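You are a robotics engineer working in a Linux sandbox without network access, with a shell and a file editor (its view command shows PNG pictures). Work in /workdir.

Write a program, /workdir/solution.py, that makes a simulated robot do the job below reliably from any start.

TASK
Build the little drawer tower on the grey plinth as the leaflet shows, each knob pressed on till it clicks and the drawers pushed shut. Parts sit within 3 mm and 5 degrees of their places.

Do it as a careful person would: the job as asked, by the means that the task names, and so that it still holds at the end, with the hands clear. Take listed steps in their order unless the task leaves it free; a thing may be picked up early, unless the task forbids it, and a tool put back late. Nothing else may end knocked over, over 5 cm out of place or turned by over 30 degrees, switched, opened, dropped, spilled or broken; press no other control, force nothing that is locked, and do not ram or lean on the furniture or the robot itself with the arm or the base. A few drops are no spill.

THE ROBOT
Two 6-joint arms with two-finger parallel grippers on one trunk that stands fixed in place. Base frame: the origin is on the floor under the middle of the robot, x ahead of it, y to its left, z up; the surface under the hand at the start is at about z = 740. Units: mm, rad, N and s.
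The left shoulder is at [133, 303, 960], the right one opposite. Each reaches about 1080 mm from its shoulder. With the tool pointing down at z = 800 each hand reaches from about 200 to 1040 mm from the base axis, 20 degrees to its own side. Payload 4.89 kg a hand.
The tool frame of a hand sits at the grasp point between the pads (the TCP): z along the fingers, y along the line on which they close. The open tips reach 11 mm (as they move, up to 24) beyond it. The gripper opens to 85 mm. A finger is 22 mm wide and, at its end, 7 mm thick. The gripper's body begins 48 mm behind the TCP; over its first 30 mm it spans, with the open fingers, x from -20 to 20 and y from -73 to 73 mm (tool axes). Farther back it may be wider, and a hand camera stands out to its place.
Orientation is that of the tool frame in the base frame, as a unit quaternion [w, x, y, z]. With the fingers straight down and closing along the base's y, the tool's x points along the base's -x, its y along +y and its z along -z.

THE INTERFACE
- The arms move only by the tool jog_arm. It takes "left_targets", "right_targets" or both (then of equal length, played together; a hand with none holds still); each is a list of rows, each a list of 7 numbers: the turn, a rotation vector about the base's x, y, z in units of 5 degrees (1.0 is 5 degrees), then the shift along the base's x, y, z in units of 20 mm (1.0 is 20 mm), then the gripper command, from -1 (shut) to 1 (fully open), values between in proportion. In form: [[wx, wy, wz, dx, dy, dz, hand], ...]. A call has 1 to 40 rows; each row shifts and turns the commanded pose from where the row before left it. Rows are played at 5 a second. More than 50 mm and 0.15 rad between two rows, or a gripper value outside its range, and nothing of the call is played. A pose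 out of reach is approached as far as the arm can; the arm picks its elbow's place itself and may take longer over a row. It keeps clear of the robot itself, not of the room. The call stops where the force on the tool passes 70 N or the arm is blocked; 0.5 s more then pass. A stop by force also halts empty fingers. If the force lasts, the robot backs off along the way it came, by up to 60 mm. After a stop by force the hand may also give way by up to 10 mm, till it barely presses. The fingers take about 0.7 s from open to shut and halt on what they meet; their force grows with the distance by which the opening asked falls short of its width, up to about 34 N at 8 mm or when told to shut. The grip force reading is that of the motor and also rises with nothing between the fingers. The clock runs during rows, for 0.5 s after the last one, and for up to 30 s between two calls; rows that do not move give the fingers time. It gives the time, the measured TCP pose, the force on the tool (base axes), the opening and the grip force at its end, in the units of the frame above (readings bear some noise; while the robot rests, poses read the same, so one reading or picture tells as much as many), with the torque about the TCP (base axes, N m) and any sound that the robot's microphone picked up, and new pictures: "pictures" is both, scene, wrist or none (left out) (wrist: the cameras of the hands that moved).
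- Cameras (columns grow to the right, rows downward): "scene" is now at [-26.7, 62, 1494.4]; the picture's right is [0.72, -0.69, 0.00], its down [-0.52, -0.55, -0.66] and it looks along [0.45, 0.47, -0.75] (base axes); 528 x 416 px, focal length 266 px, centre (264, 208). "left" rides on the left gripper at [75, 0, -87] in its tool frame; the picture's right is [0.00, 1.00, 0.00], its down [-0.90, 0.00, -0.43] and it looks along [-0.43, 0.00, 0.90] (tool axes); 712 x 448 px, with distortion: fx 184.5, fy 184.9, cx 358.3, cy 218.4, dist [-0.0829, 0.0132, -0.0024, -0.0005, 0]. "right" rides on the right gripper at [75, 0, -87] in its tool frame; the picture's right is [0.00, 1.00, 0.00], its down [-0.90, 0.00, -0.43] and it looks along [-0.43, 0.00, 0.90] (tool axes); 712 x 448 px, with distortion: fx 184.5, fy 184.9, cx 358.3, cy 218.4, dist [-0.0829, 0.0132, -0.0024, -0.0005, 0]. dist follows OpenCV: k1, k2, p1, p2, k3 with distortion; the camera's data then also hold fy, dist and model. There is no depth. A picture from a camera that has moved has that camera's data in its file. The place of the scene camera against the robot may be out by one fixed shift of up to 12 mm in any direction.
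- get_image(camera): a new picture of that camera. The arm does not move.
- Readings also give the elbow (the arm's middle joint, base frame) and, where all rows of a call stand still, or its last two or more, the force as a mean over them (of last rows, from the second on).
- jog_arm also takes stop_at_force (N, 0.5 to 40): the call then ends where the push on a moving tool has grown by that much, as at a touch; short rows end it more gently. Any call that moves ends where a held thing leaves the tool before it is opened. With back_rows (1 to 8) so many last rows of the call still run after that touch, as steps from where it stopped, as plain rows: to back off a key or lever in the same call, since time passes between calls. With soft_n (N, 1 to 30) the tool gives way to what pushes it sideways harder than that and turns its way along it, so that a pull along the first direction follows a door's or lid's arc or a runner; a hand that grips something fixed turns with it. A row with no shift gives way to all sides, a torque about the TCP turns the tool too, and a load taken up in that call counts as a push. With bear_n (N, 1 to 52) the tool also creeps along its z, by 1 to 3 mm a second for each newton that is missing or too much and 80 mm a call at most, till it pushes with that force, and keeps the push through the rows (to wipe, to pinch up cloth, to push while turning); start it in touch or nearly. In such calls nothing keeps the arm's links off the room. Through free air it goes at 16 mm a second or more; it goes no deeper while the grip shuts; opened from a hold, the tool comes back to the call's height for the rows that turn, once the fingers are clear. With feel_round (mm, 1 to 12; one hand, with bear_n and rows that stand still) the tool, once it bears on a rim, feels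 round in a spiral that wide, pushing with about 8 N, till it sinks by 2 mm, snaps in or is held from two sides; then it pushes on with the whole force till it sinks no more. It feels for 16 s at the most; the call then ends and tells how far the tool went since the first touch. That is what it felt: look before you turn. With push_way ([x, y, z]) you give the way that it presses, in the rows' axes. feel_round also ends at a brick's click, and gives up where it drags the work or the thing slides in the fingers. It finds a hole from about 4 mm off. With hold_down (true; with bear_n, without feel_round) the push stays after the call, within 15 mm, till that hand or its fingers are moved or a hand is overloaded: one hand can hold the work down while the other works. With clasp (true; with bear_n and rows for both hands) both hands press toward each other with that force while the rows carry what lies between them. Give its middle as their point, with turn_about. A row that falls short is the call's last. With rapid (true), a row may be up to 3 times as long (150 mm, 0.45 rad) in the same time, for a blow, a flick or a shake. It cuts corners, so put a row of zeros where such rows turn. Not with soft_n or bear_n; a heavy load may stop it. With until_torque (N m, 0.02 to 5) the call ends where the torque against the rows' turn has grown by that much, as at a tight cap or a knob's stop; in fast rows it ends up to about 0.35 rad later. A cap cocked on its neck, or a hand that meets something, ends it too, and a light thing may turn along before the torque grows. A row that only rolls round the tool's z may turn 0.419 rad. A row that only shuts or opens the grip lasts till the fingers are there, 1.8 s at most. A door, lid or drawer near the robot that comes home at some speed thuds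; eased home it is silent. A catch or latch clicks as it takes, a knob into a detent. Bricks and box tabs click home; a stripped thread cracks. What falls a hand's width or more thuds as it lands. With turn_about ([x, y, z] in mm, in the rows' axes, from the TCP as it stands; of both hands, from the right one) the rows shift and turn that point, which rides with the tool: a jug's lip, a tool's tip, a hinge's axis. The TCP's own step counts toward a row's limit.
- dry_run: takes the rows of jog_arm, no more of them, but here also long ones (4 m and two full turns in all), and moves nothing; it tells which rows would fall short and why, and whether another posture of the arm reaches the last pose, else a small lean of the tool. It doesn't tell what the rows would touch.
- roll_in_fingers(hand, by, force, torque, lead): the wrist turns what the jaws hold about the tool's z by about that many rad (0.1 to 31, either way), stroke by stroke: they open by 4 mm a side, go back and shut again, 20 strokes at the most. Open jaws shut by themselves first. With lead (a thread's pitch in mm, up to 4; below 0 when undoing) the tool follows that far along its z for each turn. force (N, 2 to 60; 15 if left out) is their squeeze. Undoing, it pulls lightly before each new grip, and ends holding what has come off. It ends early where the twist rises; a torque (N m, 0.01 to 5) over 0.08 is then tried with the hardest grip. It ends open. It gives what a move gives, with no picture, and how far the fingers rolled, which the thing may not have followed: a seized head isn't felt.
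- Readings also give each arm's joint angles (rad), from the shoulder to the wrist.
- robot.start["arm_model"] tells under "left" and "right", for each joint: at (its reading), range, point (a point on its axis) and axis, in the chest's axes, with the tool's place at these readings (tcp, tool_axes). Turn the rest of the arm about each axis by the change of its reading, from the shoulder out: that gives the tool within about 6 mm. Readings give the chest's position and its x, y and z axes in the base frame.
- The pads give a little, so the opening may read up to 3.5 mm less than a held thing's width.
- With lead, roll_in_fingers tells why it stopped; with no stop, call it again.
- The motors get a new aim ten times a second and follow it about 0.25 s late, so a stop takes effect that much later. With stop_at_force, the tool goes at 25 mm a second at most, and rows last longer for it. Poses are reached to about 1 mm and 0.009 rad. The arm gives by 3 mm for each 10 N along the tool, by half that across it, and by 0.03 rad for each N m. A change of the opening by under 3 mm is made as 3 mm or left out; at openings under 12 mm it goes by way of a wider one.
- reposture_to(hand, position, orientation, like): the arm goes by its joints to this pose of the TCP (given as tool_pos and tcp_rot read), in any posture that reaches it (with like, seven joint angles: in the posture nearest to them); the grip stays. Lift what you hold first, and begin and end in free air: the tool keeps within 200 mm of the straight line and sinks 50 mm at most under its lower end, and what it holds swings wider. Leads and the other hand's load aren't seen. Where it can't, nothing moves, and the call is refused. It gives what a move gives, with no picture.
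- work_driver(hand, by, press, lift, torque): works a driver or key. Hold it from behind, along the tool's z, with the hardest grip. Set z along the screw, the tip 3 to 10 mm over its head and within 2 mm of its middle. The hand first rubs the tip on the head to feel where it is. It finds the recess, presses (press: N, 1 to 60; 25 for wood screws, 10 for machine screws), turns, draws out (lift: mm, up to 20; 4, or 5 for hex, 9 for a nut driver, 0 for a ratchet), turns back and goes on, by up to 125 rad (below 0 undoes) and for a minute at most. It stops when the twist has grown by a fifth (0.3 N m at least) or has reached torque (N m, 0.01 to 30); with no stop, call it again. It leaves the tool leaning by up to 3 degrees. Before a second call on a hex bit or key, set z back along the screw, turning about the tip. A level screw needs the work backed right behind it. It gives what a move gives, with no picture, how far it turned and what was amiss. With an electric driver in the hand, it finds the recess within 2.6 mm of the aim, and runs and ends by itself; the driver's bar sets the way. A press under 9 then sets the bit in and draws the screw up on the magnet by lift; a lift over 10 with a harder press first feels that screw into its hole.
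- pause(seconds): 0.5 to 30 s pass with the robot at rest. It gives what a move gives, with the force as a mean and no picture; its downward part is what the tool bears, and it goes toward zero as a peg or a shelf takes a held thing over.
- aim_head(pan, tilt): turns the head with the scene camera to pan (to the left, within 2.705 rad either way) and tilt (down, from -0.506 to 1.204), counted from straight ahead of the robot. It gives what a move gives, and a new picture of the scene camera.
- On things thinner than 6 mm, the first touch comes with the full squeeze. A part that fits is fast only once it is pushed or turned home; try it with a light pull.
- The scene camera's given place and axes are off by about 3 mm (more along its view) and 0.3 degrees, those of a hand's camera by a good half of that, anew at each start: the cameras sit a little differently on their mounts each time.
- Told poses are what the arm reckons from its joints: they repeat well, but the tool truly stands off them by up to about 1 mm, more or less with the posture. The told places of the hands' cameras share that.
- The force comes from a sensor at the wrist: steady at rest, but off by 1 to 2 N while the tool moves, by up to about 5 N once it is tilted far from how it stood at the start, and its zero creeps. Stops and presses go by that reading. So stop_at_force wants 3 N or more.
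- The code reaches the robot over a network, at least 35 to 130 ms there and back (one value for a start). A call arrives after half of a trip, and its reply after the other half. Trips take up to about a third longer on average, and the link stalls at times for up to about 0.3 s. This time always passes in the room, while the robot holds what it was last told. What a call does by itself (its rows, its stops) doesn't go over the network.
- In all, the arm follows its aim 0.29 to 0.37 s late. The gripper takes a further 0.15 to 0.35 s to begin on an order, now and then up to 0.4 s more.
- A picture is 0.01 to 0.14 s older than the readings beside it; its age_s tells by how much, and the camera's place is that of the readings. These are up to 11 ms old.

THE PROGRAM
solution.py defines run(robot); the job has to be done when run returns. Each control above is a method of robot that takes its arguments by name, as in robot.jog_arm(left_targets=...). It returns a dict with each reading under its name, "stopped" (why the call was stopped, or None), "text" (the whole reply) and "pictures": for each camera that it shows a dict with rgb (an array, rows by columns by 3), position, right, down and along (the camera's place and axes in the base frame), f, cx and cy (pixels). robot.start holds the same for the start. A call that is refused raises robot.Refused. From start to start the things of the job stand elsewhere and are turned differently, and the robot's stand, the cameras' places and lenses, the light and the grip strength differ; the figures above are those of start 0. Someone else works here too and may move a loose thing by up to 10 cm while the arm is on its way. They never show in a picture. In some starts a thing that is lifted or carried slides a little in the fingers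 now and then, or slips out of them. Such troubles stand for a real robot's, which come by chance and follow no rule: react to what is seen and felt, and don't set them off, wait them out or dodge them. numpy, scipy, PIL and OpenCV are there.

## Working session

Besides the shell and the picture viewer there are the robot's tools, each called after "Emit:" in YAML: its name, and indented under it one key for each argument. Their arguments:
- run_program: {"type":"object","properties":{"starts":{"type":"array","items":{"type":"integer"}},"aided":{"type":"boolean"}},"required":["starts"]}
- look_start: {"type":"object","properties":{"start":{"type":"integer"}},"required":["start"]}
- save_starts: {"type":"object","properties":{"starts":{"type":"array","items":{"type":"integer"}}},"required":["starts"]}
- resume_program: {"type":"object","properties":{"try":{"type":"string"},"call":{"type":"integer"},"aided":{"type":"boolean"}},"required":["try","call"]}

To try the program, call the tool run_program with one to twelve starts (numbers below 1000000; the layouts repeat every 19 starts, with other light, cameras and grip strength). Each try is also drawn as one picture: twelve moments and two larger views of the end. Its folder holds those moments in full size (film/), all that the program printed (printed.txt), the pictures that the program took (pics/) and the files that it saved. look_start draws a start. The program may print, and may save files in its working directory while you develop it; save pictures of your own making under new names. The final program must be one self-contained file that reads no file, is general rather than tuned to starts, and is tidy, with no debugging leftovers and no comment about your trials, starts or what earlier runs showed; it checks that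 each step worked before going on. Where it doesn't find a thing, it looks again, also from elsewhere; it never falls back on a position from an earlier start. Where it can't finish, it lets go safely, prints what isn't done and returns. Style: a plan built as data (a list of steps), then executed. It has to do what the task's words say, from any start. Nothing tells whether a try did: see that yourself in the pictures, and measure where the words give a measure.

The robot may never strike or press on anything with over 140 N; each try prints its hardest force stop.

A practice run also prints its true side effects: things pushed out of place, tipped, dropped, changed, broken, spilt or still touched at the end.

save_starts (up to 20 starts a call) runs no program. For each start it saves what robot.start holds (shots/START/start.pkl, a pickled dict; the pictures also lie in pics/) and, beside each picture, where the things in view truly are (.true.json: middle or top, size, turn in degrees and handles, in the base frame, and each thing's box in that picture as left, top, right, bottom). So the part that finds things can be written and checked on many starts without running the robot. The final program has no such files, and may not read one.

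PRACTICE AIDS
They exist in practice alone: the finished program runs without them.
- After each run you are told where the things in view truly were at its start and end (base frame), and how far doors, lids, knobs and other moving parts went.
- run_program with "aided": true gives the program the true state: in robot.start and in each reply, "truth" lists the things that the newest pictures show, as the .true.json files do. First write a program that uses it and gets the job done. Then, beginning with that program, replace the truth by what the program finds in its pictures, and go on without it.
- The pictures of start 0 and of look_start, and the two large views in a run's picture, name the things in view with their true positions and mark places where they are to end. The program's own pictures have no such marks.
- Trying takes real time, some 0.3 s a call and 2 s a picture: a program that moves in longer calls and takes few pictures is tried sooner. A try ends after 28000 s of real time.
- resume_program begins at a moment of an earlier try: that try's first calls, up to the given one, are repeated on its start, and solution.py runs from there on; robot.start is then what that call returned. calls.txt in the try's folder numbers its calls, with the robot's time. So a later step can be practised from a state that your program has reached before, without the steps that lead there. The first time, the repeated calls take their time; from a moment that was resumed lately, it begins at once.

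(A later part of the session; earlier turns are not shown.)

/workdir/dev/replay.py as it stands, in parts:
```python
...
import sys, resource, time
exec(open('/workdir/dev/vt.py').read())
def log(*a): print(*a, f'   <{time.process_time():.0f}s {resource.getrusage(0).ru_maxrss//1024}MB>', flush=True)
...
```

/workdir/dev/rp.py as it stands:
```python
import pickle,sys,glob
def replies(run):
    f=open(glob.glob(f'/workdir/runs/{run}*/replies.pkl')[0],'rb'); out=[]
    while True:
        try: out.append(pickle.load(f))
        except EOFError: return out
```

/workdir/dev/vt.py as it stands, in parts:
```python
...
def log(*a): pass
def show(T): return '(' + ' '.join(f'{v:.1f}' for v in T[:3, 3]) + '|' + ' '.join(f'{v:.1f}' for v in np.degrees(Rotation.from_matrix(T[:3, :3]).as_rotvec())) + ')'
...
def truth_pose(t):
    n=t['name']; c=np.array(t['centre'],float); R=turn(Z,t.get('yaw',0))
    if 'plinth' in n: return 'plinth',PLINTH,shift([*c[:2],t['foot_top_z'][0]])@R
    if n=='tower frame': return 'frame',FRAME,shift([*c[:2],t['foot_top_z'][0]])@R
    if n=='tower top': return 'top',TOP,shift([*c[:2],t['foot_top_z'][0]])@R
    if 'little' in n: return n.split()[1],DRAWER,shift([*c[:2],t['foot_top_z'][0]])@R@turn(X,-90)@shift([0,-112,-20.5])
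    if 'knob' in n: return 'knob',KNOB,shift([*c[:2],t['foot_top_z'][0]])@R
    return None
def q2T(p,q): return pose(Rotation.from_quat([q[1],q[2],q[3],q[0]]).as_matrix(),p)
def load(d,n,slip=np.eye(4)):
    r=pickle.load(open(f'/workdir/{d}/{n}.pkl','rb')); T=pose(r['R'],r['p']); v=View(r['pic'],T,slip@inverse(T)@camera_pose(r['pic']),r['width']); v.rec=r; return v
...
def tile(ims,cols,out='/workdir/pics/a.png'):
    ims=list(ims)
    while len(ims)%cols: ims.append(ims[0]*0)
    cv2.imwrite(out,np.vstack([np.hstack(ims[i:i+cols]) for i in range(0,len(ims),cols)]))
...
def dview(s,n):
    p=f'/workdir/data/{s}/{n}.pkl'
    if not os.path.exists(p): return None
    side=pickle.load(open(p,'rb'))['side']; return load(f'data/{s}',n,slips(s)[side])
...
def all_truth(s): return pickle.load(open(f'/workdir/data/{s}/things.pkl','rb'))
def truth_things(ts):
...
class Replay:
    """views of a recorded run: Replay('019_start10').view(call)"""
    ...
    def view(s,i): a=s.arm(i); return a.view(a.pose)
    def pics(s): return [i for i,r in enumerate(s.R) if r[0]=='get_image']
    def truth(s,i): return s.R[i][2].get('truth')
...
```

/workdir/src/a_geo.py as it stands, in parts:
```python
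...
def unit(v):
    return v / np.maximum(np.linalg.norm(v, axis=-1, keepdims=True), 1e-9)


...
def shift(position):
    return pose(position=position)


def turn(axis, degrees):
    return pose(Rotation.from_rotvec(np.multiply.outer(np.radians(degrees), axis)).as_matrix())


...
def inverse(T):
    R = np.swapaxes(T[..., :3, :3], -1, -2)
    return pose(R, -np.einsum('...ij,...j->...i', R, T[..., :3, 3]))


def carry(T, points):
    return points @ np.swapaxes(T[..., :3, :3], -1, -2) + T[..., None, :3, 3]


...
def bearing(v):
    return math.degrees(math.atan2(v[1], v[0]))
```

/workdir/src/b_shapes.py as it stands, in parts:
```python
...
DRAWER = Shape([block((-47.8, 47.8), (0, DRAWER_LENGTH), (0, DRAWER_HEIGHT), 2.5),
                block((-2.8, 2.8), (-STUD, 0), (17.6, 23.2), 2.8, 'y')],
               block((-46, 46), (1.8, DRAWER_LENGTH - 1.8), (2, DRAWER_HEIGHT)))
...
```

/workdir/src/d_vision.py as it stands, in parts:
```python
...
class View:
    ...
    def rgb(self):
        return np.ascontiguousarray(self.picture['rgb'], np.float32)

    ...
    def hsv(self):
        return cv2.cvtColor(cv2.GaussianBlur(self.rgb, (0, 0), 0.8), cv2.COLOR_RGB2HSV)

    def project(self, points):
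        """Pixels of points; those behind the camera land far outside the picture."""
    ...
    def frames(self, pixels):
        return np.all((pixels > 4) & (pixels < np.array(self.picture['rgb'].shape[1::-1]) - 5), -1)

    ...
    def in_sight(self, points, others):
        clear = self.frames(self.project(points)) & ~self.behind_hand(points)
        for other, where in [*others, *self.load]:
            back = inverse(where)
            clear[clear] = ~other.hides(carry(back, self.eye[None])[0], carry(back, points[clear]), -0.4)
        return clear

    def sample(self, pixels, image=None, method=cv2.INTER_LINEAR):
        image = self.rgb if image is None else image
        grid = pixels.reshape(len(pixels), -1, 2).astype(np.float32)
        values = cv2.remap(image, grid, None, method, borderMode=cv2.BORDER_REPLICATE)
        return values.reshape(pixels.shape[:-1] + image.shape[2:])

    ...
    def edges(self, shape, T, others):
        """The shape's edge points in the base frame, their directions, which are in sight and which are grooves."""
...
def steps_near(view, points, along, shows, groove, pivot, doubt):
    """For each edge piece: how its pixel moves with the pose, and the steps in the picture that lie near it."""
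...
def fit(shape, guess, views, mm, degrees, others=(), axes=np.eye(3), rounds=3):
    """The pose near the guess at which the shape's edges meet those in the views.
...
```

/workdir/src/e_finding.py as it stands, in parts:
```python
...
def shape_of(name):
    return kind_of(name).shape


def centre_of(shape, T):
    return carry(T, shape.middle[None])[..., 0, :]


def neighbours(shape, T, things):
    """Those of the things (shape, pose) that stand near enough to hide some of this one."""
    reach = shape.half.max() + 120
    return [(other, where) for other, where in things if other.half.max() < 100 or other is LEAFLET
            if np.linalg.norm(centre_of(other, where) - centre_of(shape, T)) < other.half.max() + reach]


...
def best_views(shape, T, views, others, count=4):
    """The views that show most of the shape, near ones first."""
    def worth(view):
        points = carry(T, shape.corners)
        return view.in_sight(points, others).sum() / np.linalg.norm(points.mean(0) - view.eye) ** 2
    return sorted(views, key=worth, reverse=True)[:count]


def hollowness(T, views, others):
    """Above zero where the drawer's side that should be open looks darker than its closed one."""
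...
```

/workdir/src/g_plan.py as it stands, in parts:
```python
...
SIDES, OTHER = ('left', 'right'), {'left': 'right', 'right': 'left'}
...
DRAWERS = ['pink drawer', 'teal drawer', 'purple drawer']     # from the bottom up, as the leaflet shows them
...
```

```bash
cd /workdir; free -m; cat > dev/an2.py <<'EOF'
exec(open('/workdir/dev/vt.py').read())
for s in (0,1,2,12,13,17):
    run=f'020_start{s}'; recs=pickle.load(open(f'/workdir/runs/{run}/recs.pkl','rb')); R=replies(run); last=None
    for k,r in enumerate(recs):
        if r['text'].startswith('   in hand') and 'drawer' in r['text']:
            side=[x for x in SIDES if r['arms'][x]['part']][0]; a=r['arms'][side]; nx=recs[k+1]
            last=(r['call'],a['pose'],side,a['part'])
        if r['text'].startswith('   ready') and last and r['arms'][last[2]]['part'] and 'drawer' in r['arms'][last[2]]['part']:
            call,tool,side,name=last; H=tool@inverse(r['arms'][side]['grip'])
            tr=R[call][2]['truth']; t=[t for t in tr if name in t['name']][0]
            c=carry(H,DRAWER.corners); body=carry(H,np.array(list(itertools.product((-47.8,47.8),(0,112),(0,40.8)))))
            e=(centre_of(DRAWER,H)-t['centre'])@r['tower'][:3,:3]
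            fr=[t for t in tr if t['name']=='tower frame' or 'top' in t['name']]
            te=np.mean([(r['tower'][:3,3]-f['centre'])@r['tower'][:3,:3] for f in fr],0)
            lv=DRAWERS.index(name); bay=carry(r['tower'],np.array([[0,-58,12.2+46*lv]]))[0]
            res=[x for x in recs[k+1:k+3] if x['text'].startswith('   in ')][0]['text'].split()[1]
            print(s,name[:4],'ok   ' if float(res)<5 else 'STUCK','held err',e.round(1),'foot/top err',(np.array([body[:,2].min(),body[:,2].max()])-t['foot_top_z']).round(1),'true h',np.diff(t['foot_top_z']),'tower x err',te[0].round(1),'bay z err',(bay[2]-752.2-46*lv).round(1),'yaw',t['yaw'],round(bearing(H[:3,0]),1), r['text'][8:])
print(t)
EOF
python dev/an2.py
```

```text
               total        used        free      shared  buff/cache   available
Mem:            3984         361        3172          13         673        3623
Swap:              0           0           0
0 teal ok    held err [ 0.3 -0.1 -1.2] foot/top err [-0.9 -0.4] true h [41.] tower x err -0.1 bay z err -0.3 yaw 8.0 8.4  (0.0 -119.6 1.4|-0.0 0.0 0.0)
0 pink ok    held err [-0.8 -0.  -0.7] foot/top err [-0.2 -1.3] true h [42.] tower x err -0.3 bay z err -0.7 yaw 8.0 8.4  (-0.1 -120.0 1.8|0.1 0.3 0.3)
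0 purp ok    held err [-0.2  0.7 -1.3] foot/top err [-0.8 -1.8] true h [42.] tower x err -0.0 bay z err 0.1 yaw 7.0 6.9  (-0.0 -120.2 1.4|-0.1 0.1 -0.1)
1 teal ok    held err [-0.8  0.2 -0.3] foot/top err [-0.8 -0.9] true h [41.] tower x err 0.3 bay z err 0.4 yaw -11.0 -10.8  (-0.6 -119.9 1.6|0.2 0.1 -0.1)
1 pink STUCK held err [-0.5 -0.1 -0.4] foot/top err [ 0.1 -0.9] true h [42.] tower x err -0.6 bay z err -0.1 yaw -10.0 -10.2  (-0.0 -120.1 0.8|-0.1 -0.0 0.0)
1 pink ok    held err [-0.3 -0.5 -0.3] foot/top err [-0.5 -1.7] true h [53.] tower x err -0.6 bay z err -0.8 yaw -10.0 -9.8  (-0.4 -120.6 0.8|0.2 -0.1 0.3)
1 purp STUCK held err [-0.9 -0.7 -0.4] foot/top err [-0.1  0.5] true h [41.] tower x err 0.3 bay z err 0.1 yaw -10.0 -9.6  (-0.2 -120.5 1.3|0.1 -0.1 0.0)
1 purp STUCK held err [ 0.  -0.3 -0.4] foot/top err [ 0.5 -0.3] true h [43.] tower x err 1.8 bay z err -0.7 yaw -10.0 -9.7  (0.3 -119.6 1.1|0.0 -0.0 -0.2)
1 purp ok    held err [-0.3 -0.5  0.5] foot/top err [ 0.5 -0.7] true h [43.] tower x err 0.2 bay z err 0.3 yaw -10.0 -9.8  (-0.1 -119.6 1.3|0.2 0.3 0.1)
2 teal ok    held err [ 0.3  0.7 -1.5] foot/top err [-1.2 -0.8] true h [41.] tower x err 1.6 bay z err -0.4 yaw -136.0 -136.6  (-0.4 -119.8 0.7|-0.0 0.1 -0.0)
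2 purp ok    held err [-0.1 -0.4 -0.6] foot/top err [-0.4 -0.7] true h [42.] tower x err 0.0 bay z err -0.6 yaw -136.0 -136.3  (-0.5 -120.0 1.5|-0.1 0.0 -0.1)
12 teal STUCK held err [-0.4 -0.6 -0. ] foot/top err [0.1 0.9] true h [41.] tower x err -0.1 bay z err -0.4 yaw -40.0 -39.5  (-0.3 -120.4 1.0|-0.1 0.1 0.1)
12 teal STUCK held err [-0.  -1.7  0.4] foot/top err [0.2 0.6] true h [42.] tower x err -0.0 bay z err -0.3 yaw -40.0 -39.6  (-0.1 -120.1 1.5|0.1 -0.3 0.3)
12 teal ok    held err [-1.  -1.2  0.3] foot/top err [0.1 0.6] true h [42.] tower x err 0.0 bay z err -0.4 yaw -39.0 -38.9  (0.2 -119.8 1.1|0.3 0.0 0.1)
12 pink ok    held err [-0.8 -0.3 -0.3] foot/top err [-0.7 -0.9] true h [43.] tower x err -0.7 bay z err 0.1 yaw -39.0 -38.7  (0.1 -119.9 0.9|-0.0 0.0 0.1)
12 purp STUCK held err [-0.4 -0.8  0.5] foot/top err [0.9 0.1] true h [42.] tower x err -1.0 bay z err 0.0 yaw -39.0 -38.9  (0.3 -120.0 1.0|-0.1 -0.2 0.1)
12 purp STUCK held err [-0.5 -1.1  0.7] foot/top err [1.  0.2] true h [46.] tower x err -0.9 bay z err 0.5 yaw -39.0 -38.8  (-0.3 -119.3 1.2|-0.0 0.1 -0.2)
12 purp ok    held err [-0.9 -0.5  0.5] foot/top err [-0.3  0.4] true h [41.] tower x err -0.3 bay z err 1.0 yaw -39.0 -38.5  (-0.0 -120.2 1.4|-0.2 -0.2 0.1)
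13 pink ok    held err [-0.6 -1.6  0.4] foot/top err [0.5 0.3] true h [42.] tower x err -0.3 bay z err -0.2 yaw -142.0 -141.5  (0.1 -120.3 1.2|0.2 0.0 -0.0)
13 purp ok    held err [-0.8 -1.3  0.9] foot/top err [ 1.8 -0.3] true h [46.] tower x err -0.3 bay z err 1.8 yaw -141.0 -140.9  (-0.4 -119.3 1.3|-0.0 -0.0 -0.2)
13 teal ok    held err [ 0.2  0.3 -0.6] foot/top err [-0.2 -0.9] true h [42.] tower x err -0.1 bay z err 0.6 yaw -141.0 -141.0  (-0.2 -119.3 1.4|0.1 0.2 0.1)
17 teal ok    held err [-0.8  0.2 -0.3] foot/top err [-0.8 -0.9] true h [41.] tower x err 0.3 bay z err 0.4 yaw -11.0 -10.8  (-0.6 -119.9 1.6|0.2 0.1 -0.1)
17 pink STUCK held err [-0.5 -0.1 -0.4] foot/top err [ 0.1 -0.9] true h [42.] tower x err -0.6 bay z err -0.1 yaw -10.0 -10.2  (-0.0 -120.1 0.8|-0.1 -0.0 0.0)
17 pink ok    held err [-0.3 -0.5 -0.3] foot/top err [-0.5 -1.7] true h [53.] tower x err -0.6 bay z err -0.8 yaw -10.0 -9.8  (-0.4 -120.6 0.8|0.2 -0.1 0.3)
17 purp STUCK held err [-0.9 -0.7 -0.4] foot/top err [-0.1  0.5] true h [41.] tower x err 0.3 bay z err 0.1 yaw -10.0 -9.6  (-0.2 -120.5 1.3|0.1 -0.1 0.0)
17 purp STUCK held err [ 0.  -0.3 -0.4] foot/top err [ 0.5 -0.3] true h [43.] tower x err 1.8 bay z err -0.7 yaw -10.0 -9.7  (0.3 -119.6 1.1|0.0 -0.0 -0.2)
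17 purp ok    held err [-0.3 -0.5  0.5] foot/top err [ 0.5 -0.7] true h [43.] tower x err 0.2 bay z err 0.3 yaw -10.0 -9.8  (-0.1 -119.6 1.3|0.2 0.3 0.1)
{'name': 'little purple drawer', 'centre': [768.0, -12.0, 867.0], 'size': [96.0, 41.0, 119.0], 'yaw': -10.0, 'tilt': 90, 'foot_top_z': [846.0, 889.0]}
```

```bash
cd /workdir; sed -i "s#open(glob.glob(f'/workdir/runs/{run}\*/replies.pkl')\[0\],'rb')#open(f'/workdir/runs/{run}/replies.pkl','rb')#" dev/rp.py; grep -n -B8 -A6 "did not arrive" runs/020_start13/log.txt | cut -c1-250 | head -40; echo; awk '/STEP press on knob 2/,0' runs/020_start0/log.txt | cut -c1-200 | grep -v "in hand\|vantage"; echo; for s in 12 13 17; do awk '/STEP press on/,0' runs/020_start$s/log.txt | cut -c1-170 | grep "SLID\|pressed\|felt\|check knob\|SETB\|width"; echo; done
```

```text
93-   hover (-0.3 -0.2 9.9|0.3 0.1 -0.1)
94-      #111 stopped in row 8 (left hand): force's li | 
95-   seated (-0.1 -0.2 -1.2|-0.0 -0.1 0.1) [ 1.4 -1.4 -0.3]
96-   tower 0.68 204 change (0.1 0.2 -0.3|0.3 0.1 0.0) [0.14 0.09 0.16] [true off [ 0.3 -1.   0.2] yaw 179.4]
97-   check top 0.65 91 (0.0 0.2 -0.1|-0.0 -0.2 -0.1) [0.26 0.2  0.24]
98-STEP slide in pink drawer 0 # 114
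99-  take pink drawer right 0.98 grip (46.9 25.9 42.3|-110.4 110.4 29.6) # 115
100-   sharpen pink drawer 0.62 75 change (0.1 0.8 -2.0|-0.0 -0.1 0.2) [true off [-1.6  1.8  0.8] yaw 0.1]
101:SETBACK 120 the right hand did not arrive
102-  take pink drawer right 0.99 grip (46.9 25.9 42.3|-110.4 110.4 29.6) # 120
103:SETBACK 122 the right hand did not arrive
104-  take pink drawer right 0.99 grip (46.9 25.9 42.3|-110.4 110.4 29.6) # 122
105-   sharpen pink drawer 0.59 72 change (-0.0 0.2 0.4|-0.0 0.2 0.1) [true off [-1.2  1.6  0.6] yaw -0.1]
106-   width 2.7 at (-0.5 -0.0 -0.3|-0.1 0.1 -0.1)
107-   in hand pink drawer 0.57 [0.58, 0.58] 56 off (-0.1 -0.5 0.8|-0.0 -0.0 -0.0) w 2.7
108-   vantage -0.24 [-55.  -0.  45.] 20 # 129
109-   in hand pink drawer 0.57 [0.63, 0.63] 57 off (0.0 0.1 0.4|0.5 0.0 0.0) w 2.7

STEP press on knob 2 1 # 201
  take knob 2 right 0.73 grip (-9.4 0.0 27.5|166.3 0.0 68.9) # 202
   sharpen knob 2 0.62 8 change (0.4 -0.2 -0.3|-0.0 0.2 -0.0) [true off [ 1.   0.5 -0. ] yaw 50.9]
   width 4.0 at (-0.0 -0.4 -0.7|0.2 -0.2 -0.1)
SETBACK 209 the fingers did not close on the knob 2
  take knob 2 right 0.74 grip (-9.4 0.0 27.5|166.3 0.0 68.9) # 209
   sharpen knob 2 0.16 8 change (-0.6 2.4 0.0|0.0 0.0 0.0) [true off [0.4 2.9 0. ] yaw 51.0]
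SETBACK 211 the knob 2 is not where it was
   found knob 2 0.63 [525. 316. 751.]
  refound knob 2 (525.4 316.4 742.6|0.1 -0.0 0.0) [true off [ 0.4 -0.6 -1.4] yaw 23.0]
  take knob 2 right 0.78 grip (-9.4 0.0 27.5|166.3 0.0 68.9) # 220
   sharpen knob 2 0.64 8 change (-0.2 -0.0 1.4|-0.1 0.0 0.0) [true off [ 0.2 -0.6  0. ] yaw 23.0]
   width 20.8 at (-0.1 -0.7 0.3|0.0 -0.0 0.1)
   tower 0.47 249 change (0.3 1.1 0.1|0.2 -0.2 -0.4) [0.06 0.06 0.04] [true off [ 0.6  1.2 -0.4] yaw -0.1]
      #233 stopped in row 9 (left hand): force's li | 
   hold (-0.3 -0.4 0.9|-0.3 -0.2 0.0) [-6.1 -2.4 34.8]
   tower 0.66 117 change (-0.1 -1.5 0.1|0.1 0.2 0.3) [0.18 0.23 0.11] [true off [ 0.7 -0.3 -0.3] yaw 0.2]
   check teal drawer 0.87 9 (0.2 -0.2 0.1|-0.1 0.0 0.0) [0.32 0.48 0.27]
   ready (0.0 0.1 10.9|-0.0 -0.2 -0.1)
      #239 stopped in row 13 (right hand): force's  | heard: snap
   pressed (0.4 1.0 -0.0|0.1 -0.3 -0.1) [-0.2 -2.7  1.2] True
   tower 0.66 189 change (1.6 1.6 0.0|-0.1 -0.1 -0.1) [0.19 0.2  0.1 ] [true off [ 1.   1.5 -0.2] yaw 0.1]
   check knob 2 0.66 8 (0.3 -0.3 0.2|-0.1 0.1 -0.0) [0.31 1.33 0.52]
STEP press on knob 3 2 # 244
  take knob 3 right 0.62 grip (-9.4 0.0 27.5|166.3 0.0 68.9) # 245
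   sharpen knob 3 0.31 8 change (2.4 1.0 0.2|0.1 0.2 -0.0) [true off [ -0.2 -10.4   0. ] yaw -77.0]
SETBACK 247 the knob 3 is not where it was
   found knob 3 0.62 [466. 322. 751.]
  refound knob 3 (466.1 322.2 742.5|0.0 -0.0 -0.0) [true off [ 0.1  0.2 -1.5] yaw -77.0]
  take knob 3 right 0.64 grip (-9.4 0.0 27.5|166.3 0.0 68.9) # 256
   sharpen knob 3 0.63 8 change (0.1 -0.6 1.5|0.0 0.0 0.0) [true off [ 0.2 -0.4  0. ] yaw -77.0]
   width 20.8 at (0.3 0.4 -0.1|0.0 -0.1 -0.1)
   tower 0.57 252 change (0.2 -0.5 -0.3|-0.0 0.0 0.1) [0.08 0.09 0.1 ] [true off [ 1.3  1.  -0.5] yaw 0.1]
      #269 stopped in row 9 (left hand): force's li | 
   hold (-0.0 0.3 0.9|-0.2 -0.1 -0.1) [-6.2 -2.8 34.7]
   tower 0.61 181 change (-0.1 0.4 -0.2|0.2 0.0 -0.1) [0.15 0.17 0.11] [true off [ 0.1  0.4 -0.7] yaw 0.0]
   check purple drawer 0.94 8 (-0.2 -0.1 0.4|-0.1 0.1 -0.0) [0.31 0.48 0.28]
   ready (0.3 0.0 11.2|-0.0 0.2 -0.3)
      #275 stopped in row 14 (right hand): force's  | heard: snap
   pressed (-0.4 0.6 0.1|-0.0 -0.2 0.1) [ 0.1 -1.9  1.9] True
   tower 0.63 222 change (1.6 0.5 -0.2|-0.4 -0.1 -0.1) [0.17 0.19 0.12] [true off [ 1.6  1.2 -1. ] yaw -0.0]
   check knob 3 0.49 8 (0.2 -0.5 -0.0|-0.1 0.0 0.0) [0.33 1.34 0.54]
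calls 283 cpu 135

   width 20.9 at (-0.1 0.2 -0.1|-0.1 0.1 0.0)
   pressed (0.8 0.2 -0.6|-0.4 -0.3 -0.3) [-1.1 -2.8  1.8] True
   check knob 1 0.73 8 (0.4 0.6 0.1|-0.1 -0.0 0.0) [0.88 1.03 0.55]
   width 20.9 at (0.1 -0.1 0.7|0.1 -0.2 -0.0)
   pressed (0.1 0.1 -0.3|0.2 -0.5 0.1) [-0.9 -2.6  1.4] True
   check knob 2 0.69 8 (0.4 -1.1 -0.2|0.1 0.0 0.0) [0.87 1.04 0.55]
   width 20.9 at (0.1 -0.1 0.1|-0.2 -0.1 -0.0)
   pressed (0.3 1.4 0.3|0.4 -0.0 0.1) [-0.5 -3.   1.1] True
   check knob 3 0.67 8 (-0.4 -0.6 -0.3|0.1 0.0 0.0) [1.   0.94 0.5 ]

   width 20.7 at (0.4 -0.3 0.3|-0.2 0.1 -0.1)
   pressed (0.2 -0.5 1.3|-0.3 -0.1 0.1) [-0.1 -1.  -0.1] True
   check knob 1 0.74 8 (0.6 0.4 0.1|-0.2 0.0 0.0) [0.98 0.93 0.53]
   width 20.7 at (0.7 0.0 -0.0|-0.1 -0.1 -0.2)
   pressed (0.4 -0.6 -0.5|0.3 -0.4 0.4) [-0.5 -1.2 -0.3] True
   check knob 2 0.63 8 (0.6 0.2 -0.1|-0.1 0.1 0.0) [0.98 0.94 0.55]
   width 20.7 at (-0.4 0.5 -0.5|0.2 0.0 -0.2)
   pressed (-0.1 -1.7 -0.1|-0.3 -0.1 -0.1) [ 0.1  0.  -0.5] True
   check knob 3 0.64 8 (0.2 1.0 -0.2|-0.1 -0.0 0.0) [0.99 0.92 0.52]

   width 20.8 at (0.1 -0.0 0.7|0.3 0.2 -0.3)
   pressed (0.8 0.3 0.1|0.2 -0.5 -0.2) [-0.9 -2.3 -0.6] True
   check knob 1 0.54 8 (0.1 0.1 0.3|0.0 0.1 -0.0) [0.49 1.28 0.53]
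   width 20.8 at (0.4 0.1 -0.2|-0.1 0.2 0.1)
   pressed (0.7 0.9 0.8|0.2 -0.1 -0.0) [ 0.2 -2.6 -0.7] True
   check knob 2 0.51 8 (0.4 0.9 0.3|-0.1 0.2 0.0) [0.5  1.28 0.55]
   width 20.8 at (0.1 -0.3 0.0|0.2 0.1 -0.2)
   SLID 0.19 0.72 (-1.9 -0.0 -1.4|-0.0 0.0 -0.0)
   pressed (0.9 0.0 3.3|0.1 -0.3 -0.3) [-1.2 -3.9 -0.3] True
   check knob 3 0.49 8 (0.8 0.1 -0.2|-0.1 0.2 -0.0) [0.63 1.28 0.49]
```

```bash
cd /workdir; cat > dev/t9.py <<'EOF'
exec(open('/workdir/dev/vt.py').read())
run='020_start2'; rp=Replay(run); recs=pickle.load(open(f'/workdir/runs/{run}/recs.pkl','rb'))
r=[r for r in recs if r['text'].startswith('site')][0]
ims=[]
for i in [i for i in rp.pics() if i<=31][3:9]+[i for i in rp.pics() if 177<i<200][:3]:
    v=rp.view(i); T=r['loose']['pink drawer']
    px=v.project(carry(T,DRAWER.corners)).mean(0); c=np.clip(px,[110,80],[600,368]).astype(int)
    im=cv2.resize(v.rgb[c[1]-80:c[1]+80,c[0]-110:c[0]+110,::-1].astype(np.uint8),None,fx=2,fy=2,interpolation=cv2.INTER_CUBIC)
    oth=[(shape_of(n),P) for n,P in r['loose'].items() if n!='pink drawer']
    cv2.putText(im,f'{i} {hollowness(T,[v],neighbours(DRAWER,T,oth)):.2f}',(5,22),0,.7,(0,0,255),2); ims.append(im)
tile(ims,3)
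EOF
python dev/t9.py
```

```text
(no output)
```

View /workdir/pics/a.png

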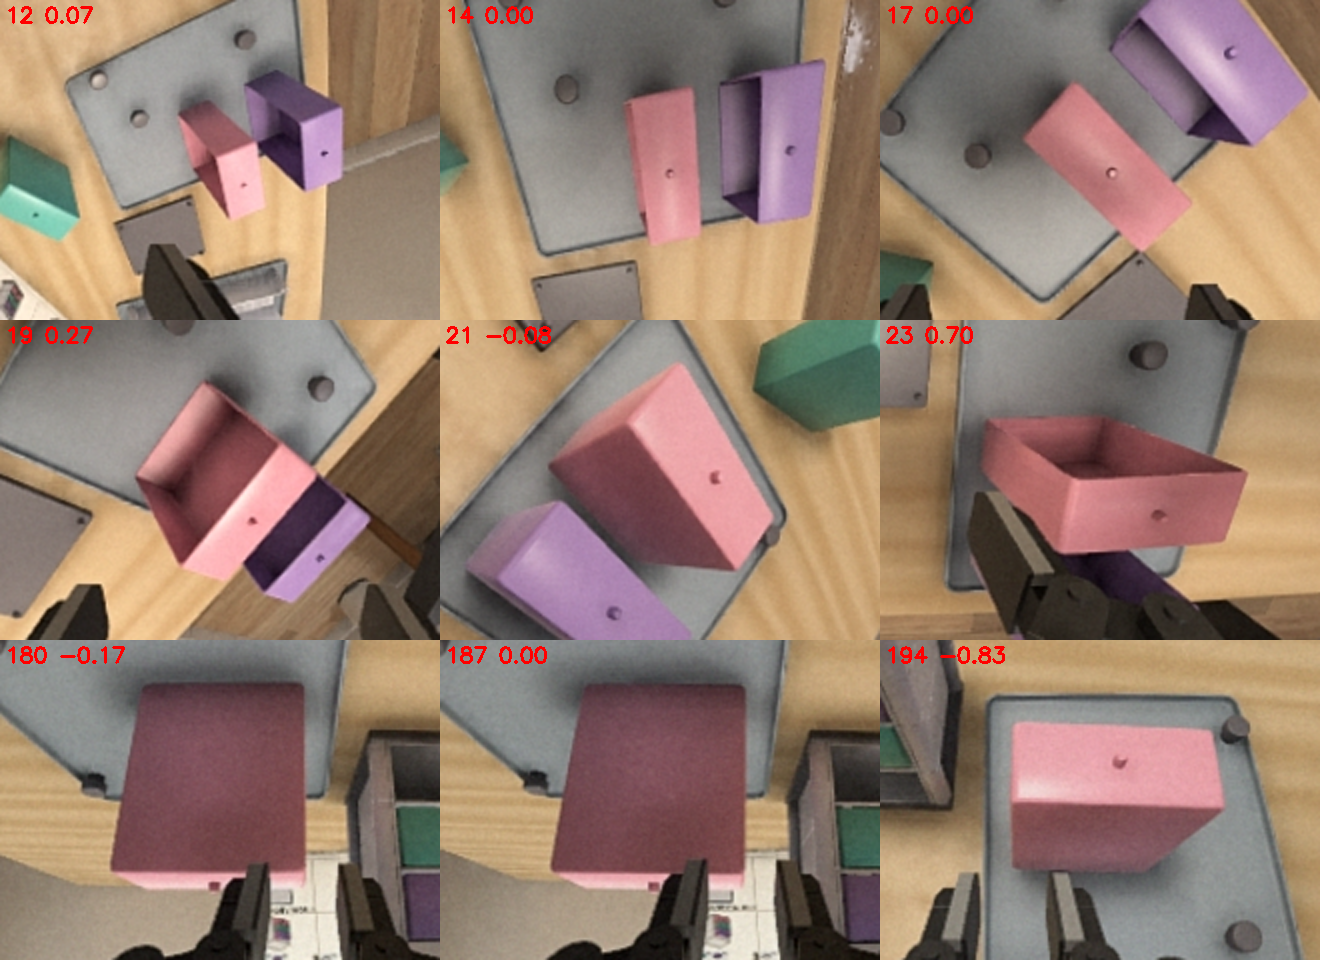

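```bash
cd /workdir; cat > dev/t9.py <<'EOF'
exec(open('/workdir/dev/vt.py').read())
def inner(T,v,others):
    pts,along,shows,groove=v.edges(DRAWER,T,others)
    if not groove.any(): return 0,0,0
    m,places,strength,w=steps_near(v,pts[groove],along[groove],shows[groove],groove[groove],T[:3,3],np.zeros((6,6)))
    return float(np.max(strength*np.exp(-0.5*(places/1.2)**2),-1)@w/w.sum()),w.sum(),0
def rough(T,v,others,h):
    g=np.moveaxis(np.array(np.meshgrid(np.linspace(-41,41,14),np.linspace(7,105,16),[h])),0,-1)[:,:,0]
    P=carry(T,g); ok=v.in_sight(P.reshape(-1,3),others).reshape(g.shape[:2])
    if ok.sum()<40: return None
    L=np.log(v.sample(v.project(P),v.hsv[...,2])+20)
    A=np.column_stack([np.ones(ok.sum()),g[ok][:,0],g[ok][:,1]]); res=L[ok]-A@np.linalg.lstsq(A,L[ok],rcond=None)[0]
    return float(np.percentile(np.abs(res),85))
FL=shift(DRAWER.middle)@turn(Y,180)@shift(-DRAWER.middle)
out=[]
def case(tag,views,truth):
    for name in DRAWERS:
        if name not in truth: continue
        T=truth[name]; others=neighbours(DRAWER,T,[(shape_of(n),P) for n,P in truth.items() if n!=name])
        T=fit(DRAWER,T,best_views(DRAWER,T,views,others),2,1.5,others).pose
        for k,v in enumerate(views):
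            c=centre_of(DRAWER,T); d=np.linalg.norm(v.eye-c); f=unit(v.eye-c)@T[:3,2]
            if d>600 or abs(f)<0.12: continue
            H=T if f>0 else T@FL
            s,w,_=inner(H,v,others); r=rough(H,v,others,40.8)
            out.append((tag,name,k,f>0,abs(f),d,s,w,r if r is not None else np.nan))
for s in range(19):
    views=[v for v in (dview(s,n) for n in 's0 s1 s2 s3 s4 c0 c1 c2 c3'.split()) if v]
    case(f'd{s}',views,truth_things(all_truth(s)))
for s in (0,1,2,3,7,12,13,17):
    rp=Replay(f'020_start{s}'); idx=[i for i in rp.pics() if i<=31]
    ts={}
    for i in idx:
        for t in rp.truth(i): ts[(t['name'],tuple(t['centre']))]=t
    case(f'r{s}',[rp.view(i) for i in idx],truth_things(list(ts.values())))
pickle.dump(out,open('/tmp/hol.pkl','wb'))
A=np.array([o[3:] for o in out],float)
for lo,hi in((.12,.25),(.25,.4),(.4,.6),(.6,1)):
  for dl,dh in((0,330),(330,600)):
    for op in(1,0):
        m=(A[:,0]==op)&(A[:,1]>lo)&(A[:,1]<=hi)&(A[:,2]>dl)&(A[:,2]<=dh)
        g=m&(A[:,4]>0.5); r=m&np.isfinite(A[:,5])
        if g.sum() and r.sum(): print(lo,dl,'open ' if op else 'close',g.sum(),'groove',np.percentile(A[g,3],[0,10,50,90,100]),r.sum(),'rough',np.percentile(A[r,5],[0,10,50,90,100]).round(3)*100)
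EOF
python dev/t9.py; python - <<'EOF'
import sys; sys.path.insert(0,'/workdir/dev')
from rp import replies
R=replies('020_start13')
import numpy as np
for i in range(115,124):
    n,kw,r=R[i]; print(i,n,len(kw.get('right_targets',[])),np.round(np.sum(kw.get('right_targets',[[0]*7]),0)[:6]*[5,5,5,20,20,20],1),r.get('right_tool_pos'),r.get('right_joint angles'),r.get('right_contact_force'),r.get('stopped'))
print(R[120][2]['text'])
EOF
```

```text
0.12 0 open  15 groove [0.45 0.55 0.82 0.95 0.98] 19 rough [ 6.5 12.1 18.  29.6 30.4]
0.12 0 close 13 groove [0.14 0.18 0.37 0.52 0.54] 17 rough [ 3.1  3.4  5.4 11.8 19.2]
0.12 330 open  32 groove [0.46 0.6  0.72 0.9  0.93] 50 rough [ 8.4 10.  17.7 26.  33.7]
0.12 330 close 13 groove [0.1  0.12 0.35 0.51 0.56] 18 rough [ 2.1  3.   5.1  8.3 18.3]
0.25 0 open  44 groove [0.58 0.66 0.75 0.87 0.9 ] 45 rough [ 9.1 13.5 20.8 27.6 31. ]
0.25 0 close 31 groove [0.06 0.1  0.21 0.41 0.54] 31 rough [ 4.3  4.6 11.5 26.4 34.8]
0.25 330 open  26 groove [0.65 0.69 0.77 0.86 0.94] 26 rough [16.9 19.5 26.5 33.3 34.2]
0.25 330 close 50 groove [0.09 0.11 0.23 0.39 0.49] 50 rough [ 2.6  3.2  5.3 13.7 26.8]
0.4 0 open  17 groove [0.41 0.56 0.64 0.73 0.79] 17 rough [19.8 21.6 26.7 31.7 33.6]
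0.4 0 close 21 groove [0.07 0.08 0.15 0.28 0.33] 21 rough [ 4.4  5.3  8.2 15.8 33. ]
0.4 330 open  9 groove [0.44 0.48 0.54 0.74 0.78] 9 rough [18.1 18.4 19.2 25.4 27.5]
0.4 330 close 64 groove [0.05 0.11 0.19 0.31 0.53] 64 rough [ 3.2  4.4  6.8 14.2 29.8]
0.6 0 open  17 groove [0.53 0.54 0.64 0.78 0.82] 17 rough [11.4 13.7 20.8 31.6 32.7]
0.6 0 close 8 groove [0.09 0.13 0.22 0.48 0.53] 8 rough [ 1.5  5.7 13.9 23.4 34.5]
0.6 330 open  9 groove [0.51 0.51 0.68 0.75 0.78] 8 rough [17.3 18.4 22.4 26.7 32.4]
0.6 330 close 20 groove [0.18 0.2  0.3  0.56 0.72] 20 rough [ 5.5  6.9  8.5 19.4 21.7]
115 jog_arm 0 [0 0 0 0 0 0] [196.9, -795.5, 1140.2] [-1.566, -0.274, 0.0, 1.81, 1.534, 1.567, -0.342] [0.3, 0.3, 0.1] None
116 jog_arm 5 [0. 0. 0. 0. 0. 0.] [196.9, -795.5, 1140.2] [-1.566, -0.274, 0.0, 1.81, 1.534, 1.567, -0.342] [0.7, 0.1, 0.4] None
117 jog_arm 36 [  42.4   31.2   41.8  487.   691.2 -273.5] [684.2, -104.2, 866.9] [0.052, 0.983, 0.0, 0.925, 1.03, 0.913, 0.471] [0.6, 0.5, -0.4] None
118 get_image 0 [0 0 0 0 0 0] None None None None
119 jog_arm 5 [  0.1  -0.    0.1 -24.1  21.5 -18.7] [661.0, -82.8, 852.9] [0.086, 0.929, 0.0, 1.059, 1.168, 0.902, 0.518] [0.0, 1.3, 12.1] None
120 jog_arm 2 [ 1.1  2.   0.2 -1.1 -0.  -4.8] [661.0, -82.0, 852.4] [0.086, 0.934, 0.0, 1.054, 1.161, 0.899, 0.513] [-1.0, 2.8, 24.1] None
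121 jog_arm 3 [  0.9   1.7   0.2  21.4 -21.   13.3] [680.3, -102.2, 861.7] [0.054, 1.011, 0.0, 0.901, 0.979, 0.902, 0.443] [-1.8, 2.8, 11.9] None
122 jog_arm 2 [-1.  -2.  -0.2  2.1 -0.8  4. ] [682.5, -104.0, 861.2] [0.052, 1.009, 0.0, 0.899, 0.986, 0.908, 0.447] [-0.5, 1.8, 2.3] None
123 jog_arm 3 [-0.9 -1.6 -0.2 -0.1  1.   4.5] [682.2, -103.4, 865.6] [0.054, 0.986, 0.0, 0.927, 1.021, 0.909, 0.466] [0.8, 0.9, -0.2] None
clock: 294.9
left_tool_pos: [196.4, 796.0, 1139.5]
left_tcp_rot: [-0.001, -0.574, 0.819, 0.0]
left_contact_force: [-0.3, 0.2, 0.1]
left_ft_torque: [-0.01, -0.05, -0.01]
left_gripper_width: 24.2
left_grasp_force: 0.1
left_joint angles: [-1.56, -0.272, 0.0, 1.812, 1.538, 1.573, -0.339]
left_elbow: [65.9, 305.9, 1369.1]
right_tool_pos: [661.0, -82.0, 852.4]
right_tcp_rot: [-0.451, 0.313, 0.817, 0.177]
right_contact_force: [-1.0, 2.8, 24.1]
right_ft_torque: [-1.35, -1.96, 0.21]
right_gripper_width: 24.2
right_grasp_force: 0.0
right_joint angles: [0.086, 0.934, 0.0, 1.054, 1.161, 0.899, 0.513]
right_elbow: [400.1, -384.0, 1213.2]
right joints allow a turn about the tool's z of: [2.443, -3.491]
chest position: [-0.7, 0.1, 959.9]
chest axes: [[1.0, 0.0, 0.0007], [0.0, 1.0, -0.0002], [-0.0007, 0.0002, 1.0]]
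head pan, tilt: [0.18, 0.681]
```

```bash
cd /workdir; cat > dev/t9.py <<'EOF'
exec(open('/workdir/dev/vt.py').read())
run='020_start13'; rp=Replay(run); recs=pickle.load(open(f'/workdir/runs/{run}/recs.pkl','rb'))
for i in rp.pics():
    if 100<i<185 or i<31:
        print(i,[(t['centre'],t['yaw'],t.get('tilt')) for t in rp.truth(i) if 'teal' in t['name']])
r=[r for r in recs if r['text'].startswith('  take pink')][0]
print(show(r['loose']['teal drawer']),centre_of(DRAWER,r['loose']['teal drawer']))
for i in (117,119,120,121,122,123,125,126):
    d=rp.R[i][2]
    if 'right_tool_pos' not in d: continue
    T=q2T(d['right_tool_pos'],d['right_tcp_rot']); c=carry(inverse(T)@r['loose']['teal drawer'],np.array(list(itertools.product((-47.8,47.8),(0,),(0,40.8)))))
    print(i,d['right_contact_force'],np.array(d['right_ft_torque']),'teal top corners in tool',c.round().tolist())
    print('   force in tool',(np.array(d['right_contact_force'])@T[:3,:3]).round(1),'torque',(np.array(d['right_ft_torque'])@T[:3,:3]).round(2))
EOF
python dev/t9.py; ls runs/020_start13/film; ls start0/pics
```

```text
5 [([803.0, -139.0, 799.0], 35.0, 0)]
7 [([803.0, -139.0, 799.0], 35.0, 0)]
9 [([803.0, -139.0, 799.0], 35.0, 0)]
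12 [([803.0, -139.0, 799.0], 35.0, 0)]
14 [([803.0, -139.0, 799.0], 35.0, 0)]
17 [([803.0, -139.0, 799.0], 35.0, 0)]
19 [([803.0, -139.0, 799.0], 35.0, 0)]
21 [([803.0, -139.0, 799.0], 35.0, 0)]
23 [([803.0, -139.0, 799.0], 35.0, 0)]
27 [([803.0, -139.0, 799.0], 35.0, 0)]
29 [([803.0, -139.0, 799.0], 35.0, 0)]
104 [([803.0, -139.0, 799.0], 35.0, 0)]
106 [([803.0, -139.0, 799.0], 35.0, 0)]
108 [([803.0, -139.0, 799.0], 35.0, 0)]
114 [([803.0, -139.0, 799.0], 35.0, 0)]
118 [([803.0, -139.0, 799.0], 35.0, 0)]
124 [([812.0, -149.0, 799.0], 35.0, 0)]
129 [([812.0, -149.0, 799.0], 35.0, 0)]
131 [([812.0, -149.0, 799.0], 35.0, 0)]
133 [([812.0, -149.0, 799.0], 35.0, 0)]
139 [([812.0, -149.0, 799.0], 35.0, 0)]
145 [([812.0, -149.0, 799.0], 35.0, 0)]
148 [([812.0, -149.0, 799.0], 35.0, 0)]
153 [([812.0, -149.0, 799.0], 35.0, 0)]
155 [([812.0, -149.0, 799.0], 35.0, 0)]
157 [([812.0, -149.0, 799.0], 35.0, 0)]
163 [([812.0, -149.0, 799.0], 35.0, 0)]
170 [([812.0, -149.0, 799.0], 35.0, 0)]
175 [([812.0, -149.0, 799.0], 35.0, 0)]
180 [([813.0, -151.0, 869.0], 34.0, 0)]
182 [([714.0, 185.0, 820.0], -161.0, 89)]
184 [([731.0, 174.0, 821.0], -141.0, 90)]
(815.2 -154.8 852.4|-87.4 -26.4 27.6) [ 803.05 -138.52  799.85]
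117 [0.6, 0.5, -0.4] [0.02 0.01 0.11] teal top corners in tool [[-72.0, 4.0, -97.0], [-52.0, 13.0, -62.0], [-85.0, 97.0, -115.0], [-65.0, 106.0, -81.0]]
   force in tool [-0.4  0.8  0.1] torque [ 0.09  0.02 -0.06]
119 [0.0, 1.3, 12.1] [-0.67 -0.96  0.14] teal top corners in tool [[-81.0, 3.0, -128.0], [-60.0, 13.0, -95.0], [-95.0, 96.0, -146.0], [-73.0, 106.0, -112.0]]
   force in tool [10.7  1.  -5.7] torque [ 0.05 -1.16 -0.2 ]
120 [-1.0, 2.8, 24.1] [-1.35 -1.96  0.21] teal top corners in tool [[-80.0, 3.0, -129.0], [-59.0, 12.0, -96.0], [-94.0, 96.0, -147.0], [-73.0, 105.0, -113.0]]
   force in tool [ 21.8   1.6 -10.6] torque [ 0.03 -2.36 -0.39]
121 [-1.8, 2.8, 11.9] [-0.67 -0.92  0.16] teal top corners in tool [[-66.0, 4.0, -106.0], [-47.0, 14.0, -71.0], [-77.0, 97.0, -126.0], [-58.0, 107.0, -91.0]]
   force in tool [12.   0.8 -2.8] torque [ 0.08 -1.13 -0.17]
122 [-0.5, 1.8, 2.3] [-0.16 -0.18  0.16] teal top corners in tool [[-65.0, 4.0, -103.0], [-46.0, 14.0, -68.0], [-76.0, 97.0, -123.0], [-57.0, 107.0, -88.0]]
   force in tool [2.8 1.  0.3] torque [ 0.14 -0.24 -0.08]
123 [0.8, 0.9, -0.2] [-0.03  0.04  0.16] teal top corners in tool [[-71.0, 5.0, -100.0], [-52.0, 14.0, -65.0], [-83.0, 98.0, -118.0], [-64.0, 107.0, -84.0]]
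   force in tool [-0.2  1.2  0.1] torque [ 0.16  0.01 -0.04]
125 [0.8, 0.3, -0.1] [0.02 0.03 0.11] teal top corners in tool [[-71.0, 5.0, -135.0], [-51.0, 15.0, -100.0], [-83.0, 98.0, -153.0], [-63.0, 108.0, -119.0]]
   force in tool [-0.3  0.8 -0.3] torque [ 0.1   0.04 -0.05]
126 [0.7, 1.1, 0.4] [-0.08 -0.04  0.16] teal top corners in tool [[-71.0, 5.0, -169.0], [-51.0, 14.0, -135.0], [-83.0, 98.0, -187.0], [-63.0, 107.0, -153.0]]
   force in tool [ 0.5  1.3 -0. ] torque [ 0.15 -0.08 -0.05]
00_0s.png
01_24s.png
02_67s.png
03_99s.png
04_156s.png
05_213s.png
06_251s.png
07_313s.png
08_394s.png
09_488s.png
10_574s.png
11_679s.png
000_left.json
000_left.png
000_right.json
000_right.png
000_scene.json
000_scene.png
```

View /workdir/runs/020_start13/film.png

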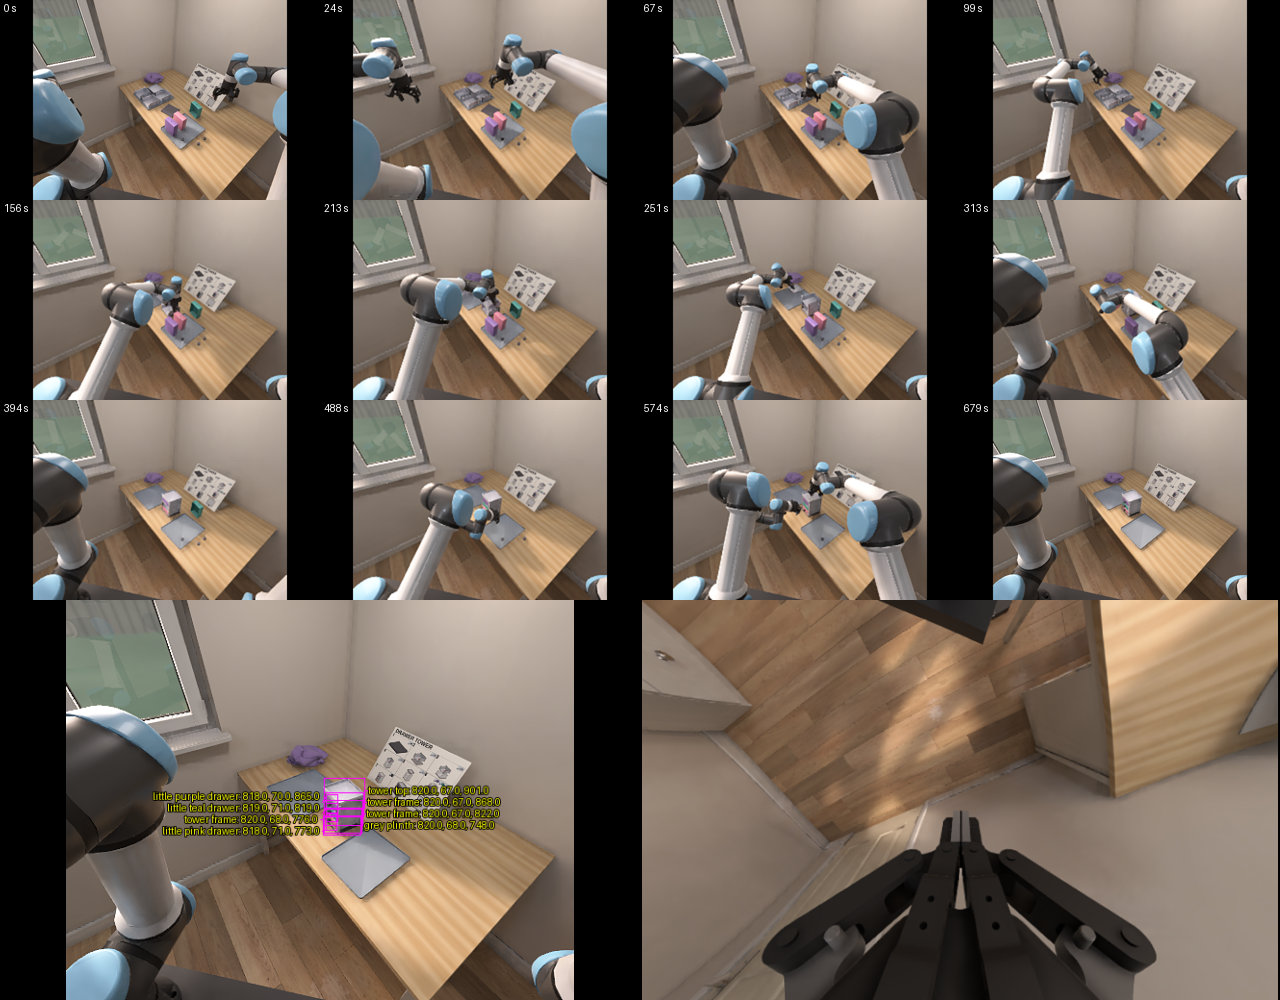

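```bash
cd /workdir; cat > dev/t10.py <<'EOF'
exec(open('/workdir/dev/vt.py').read())
run='020_start13'; rp=Replay(run)
# pictures in which the other hand is near the camera
c=[]
for s in (13,12,17,1,0):
    rp=Replay(f'020_start{s}')
    for i in rp.pics():
        v=rp.view(i); side=rp.R[i][1]['camera']; o=OTHER[side]; j=i
        while rp.R[j][0]=='get_image': j-=1
        d=rp.R[j][2]; T=q2T(d[o+'_tool_pos'],d[o+'_tcp_rot']); p=carry(T,np.array([[0,0,-90.]]))
        dist=np.linalg.norm(p-v.eye)
        if v.frames(v.project(p))[0] and dist<330: c.append((abs(unit(p[0]-v.eye)@T[:3,1]),dist,v,T,s,i))
c.sort(key=lambda e:-e[0]); print([(round(e[0],2),round(e[1]),e[4],e[5]) for e in c])
ims=[]
for e in c[:4]:
    v,T=e[2:4]; px=v.project(carry(T,np.array([[0,0,-90.]])))[0]; cc=np.clip(px,[110,80],[600,368]).astype(int)
    im=cv2.resize((255*(v.rgb[cc[1]-80:cc[1]+80,cc[0]-110:cc[0]+110,::-1]/255)**0.6).astype(np.uint8),None,fx=3,fy=3,interpolation=cv2.INTER_CUBIC)
    for P,col in (((-52,12,-82),(0,0,255)),((-52,-12,-82),(0,0,255)),((0,0,0),(0,255,0)),((75,0,-87),(255,0,0)),((-42,0,-105),(0,255,255)),((-42,0,-145),(0,255,255))):
        u=(v.project(carry(T,np.array([P],float)))[0]-cc+[110,80])*3; cv2.circle(im,tuple(u.astype(int)),4,col,-1)
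    ims.append(im)
tile(ims,2)
EOF
python dev/t10.py
```

```text
[(np.float64(0.95), 258, 13, 271), (np.float64(0.89), 275, 13, 245), (np.float64(0.88), 284, 17, 269), (np.float64(0.87), 254, 12, 283), (np.float64(0.87), 258, 13, 265), (np.float64(0.85), 269, 12, 257), (np.float64(0.83), 293, 17, 245), (np.float64(0.82), 303, 13, 219), (np.float64(0.82), 253, 12, 277), (np.float64(0.79), 278, 0, 278), (np.float64(0.78), 276, 17, 263), (np.float64(0.77), 312, 17, 221), (np.float64(0.76), 273, 0, 272), (np.float64(0.75), 295, 0, 242), (np.float64(0.7), 297, 0, 236), (np.float64(0.69), 319, 0, 199), (np.float64(0.4), 288, 1, 287), (np.float64(0.38), 305, 1, 261), (np.float64(0.37), 321, 1, 235), (np.float64(0.32), 283, 1, 281), (np.float64(0.29), 305, 1, 255)]
```

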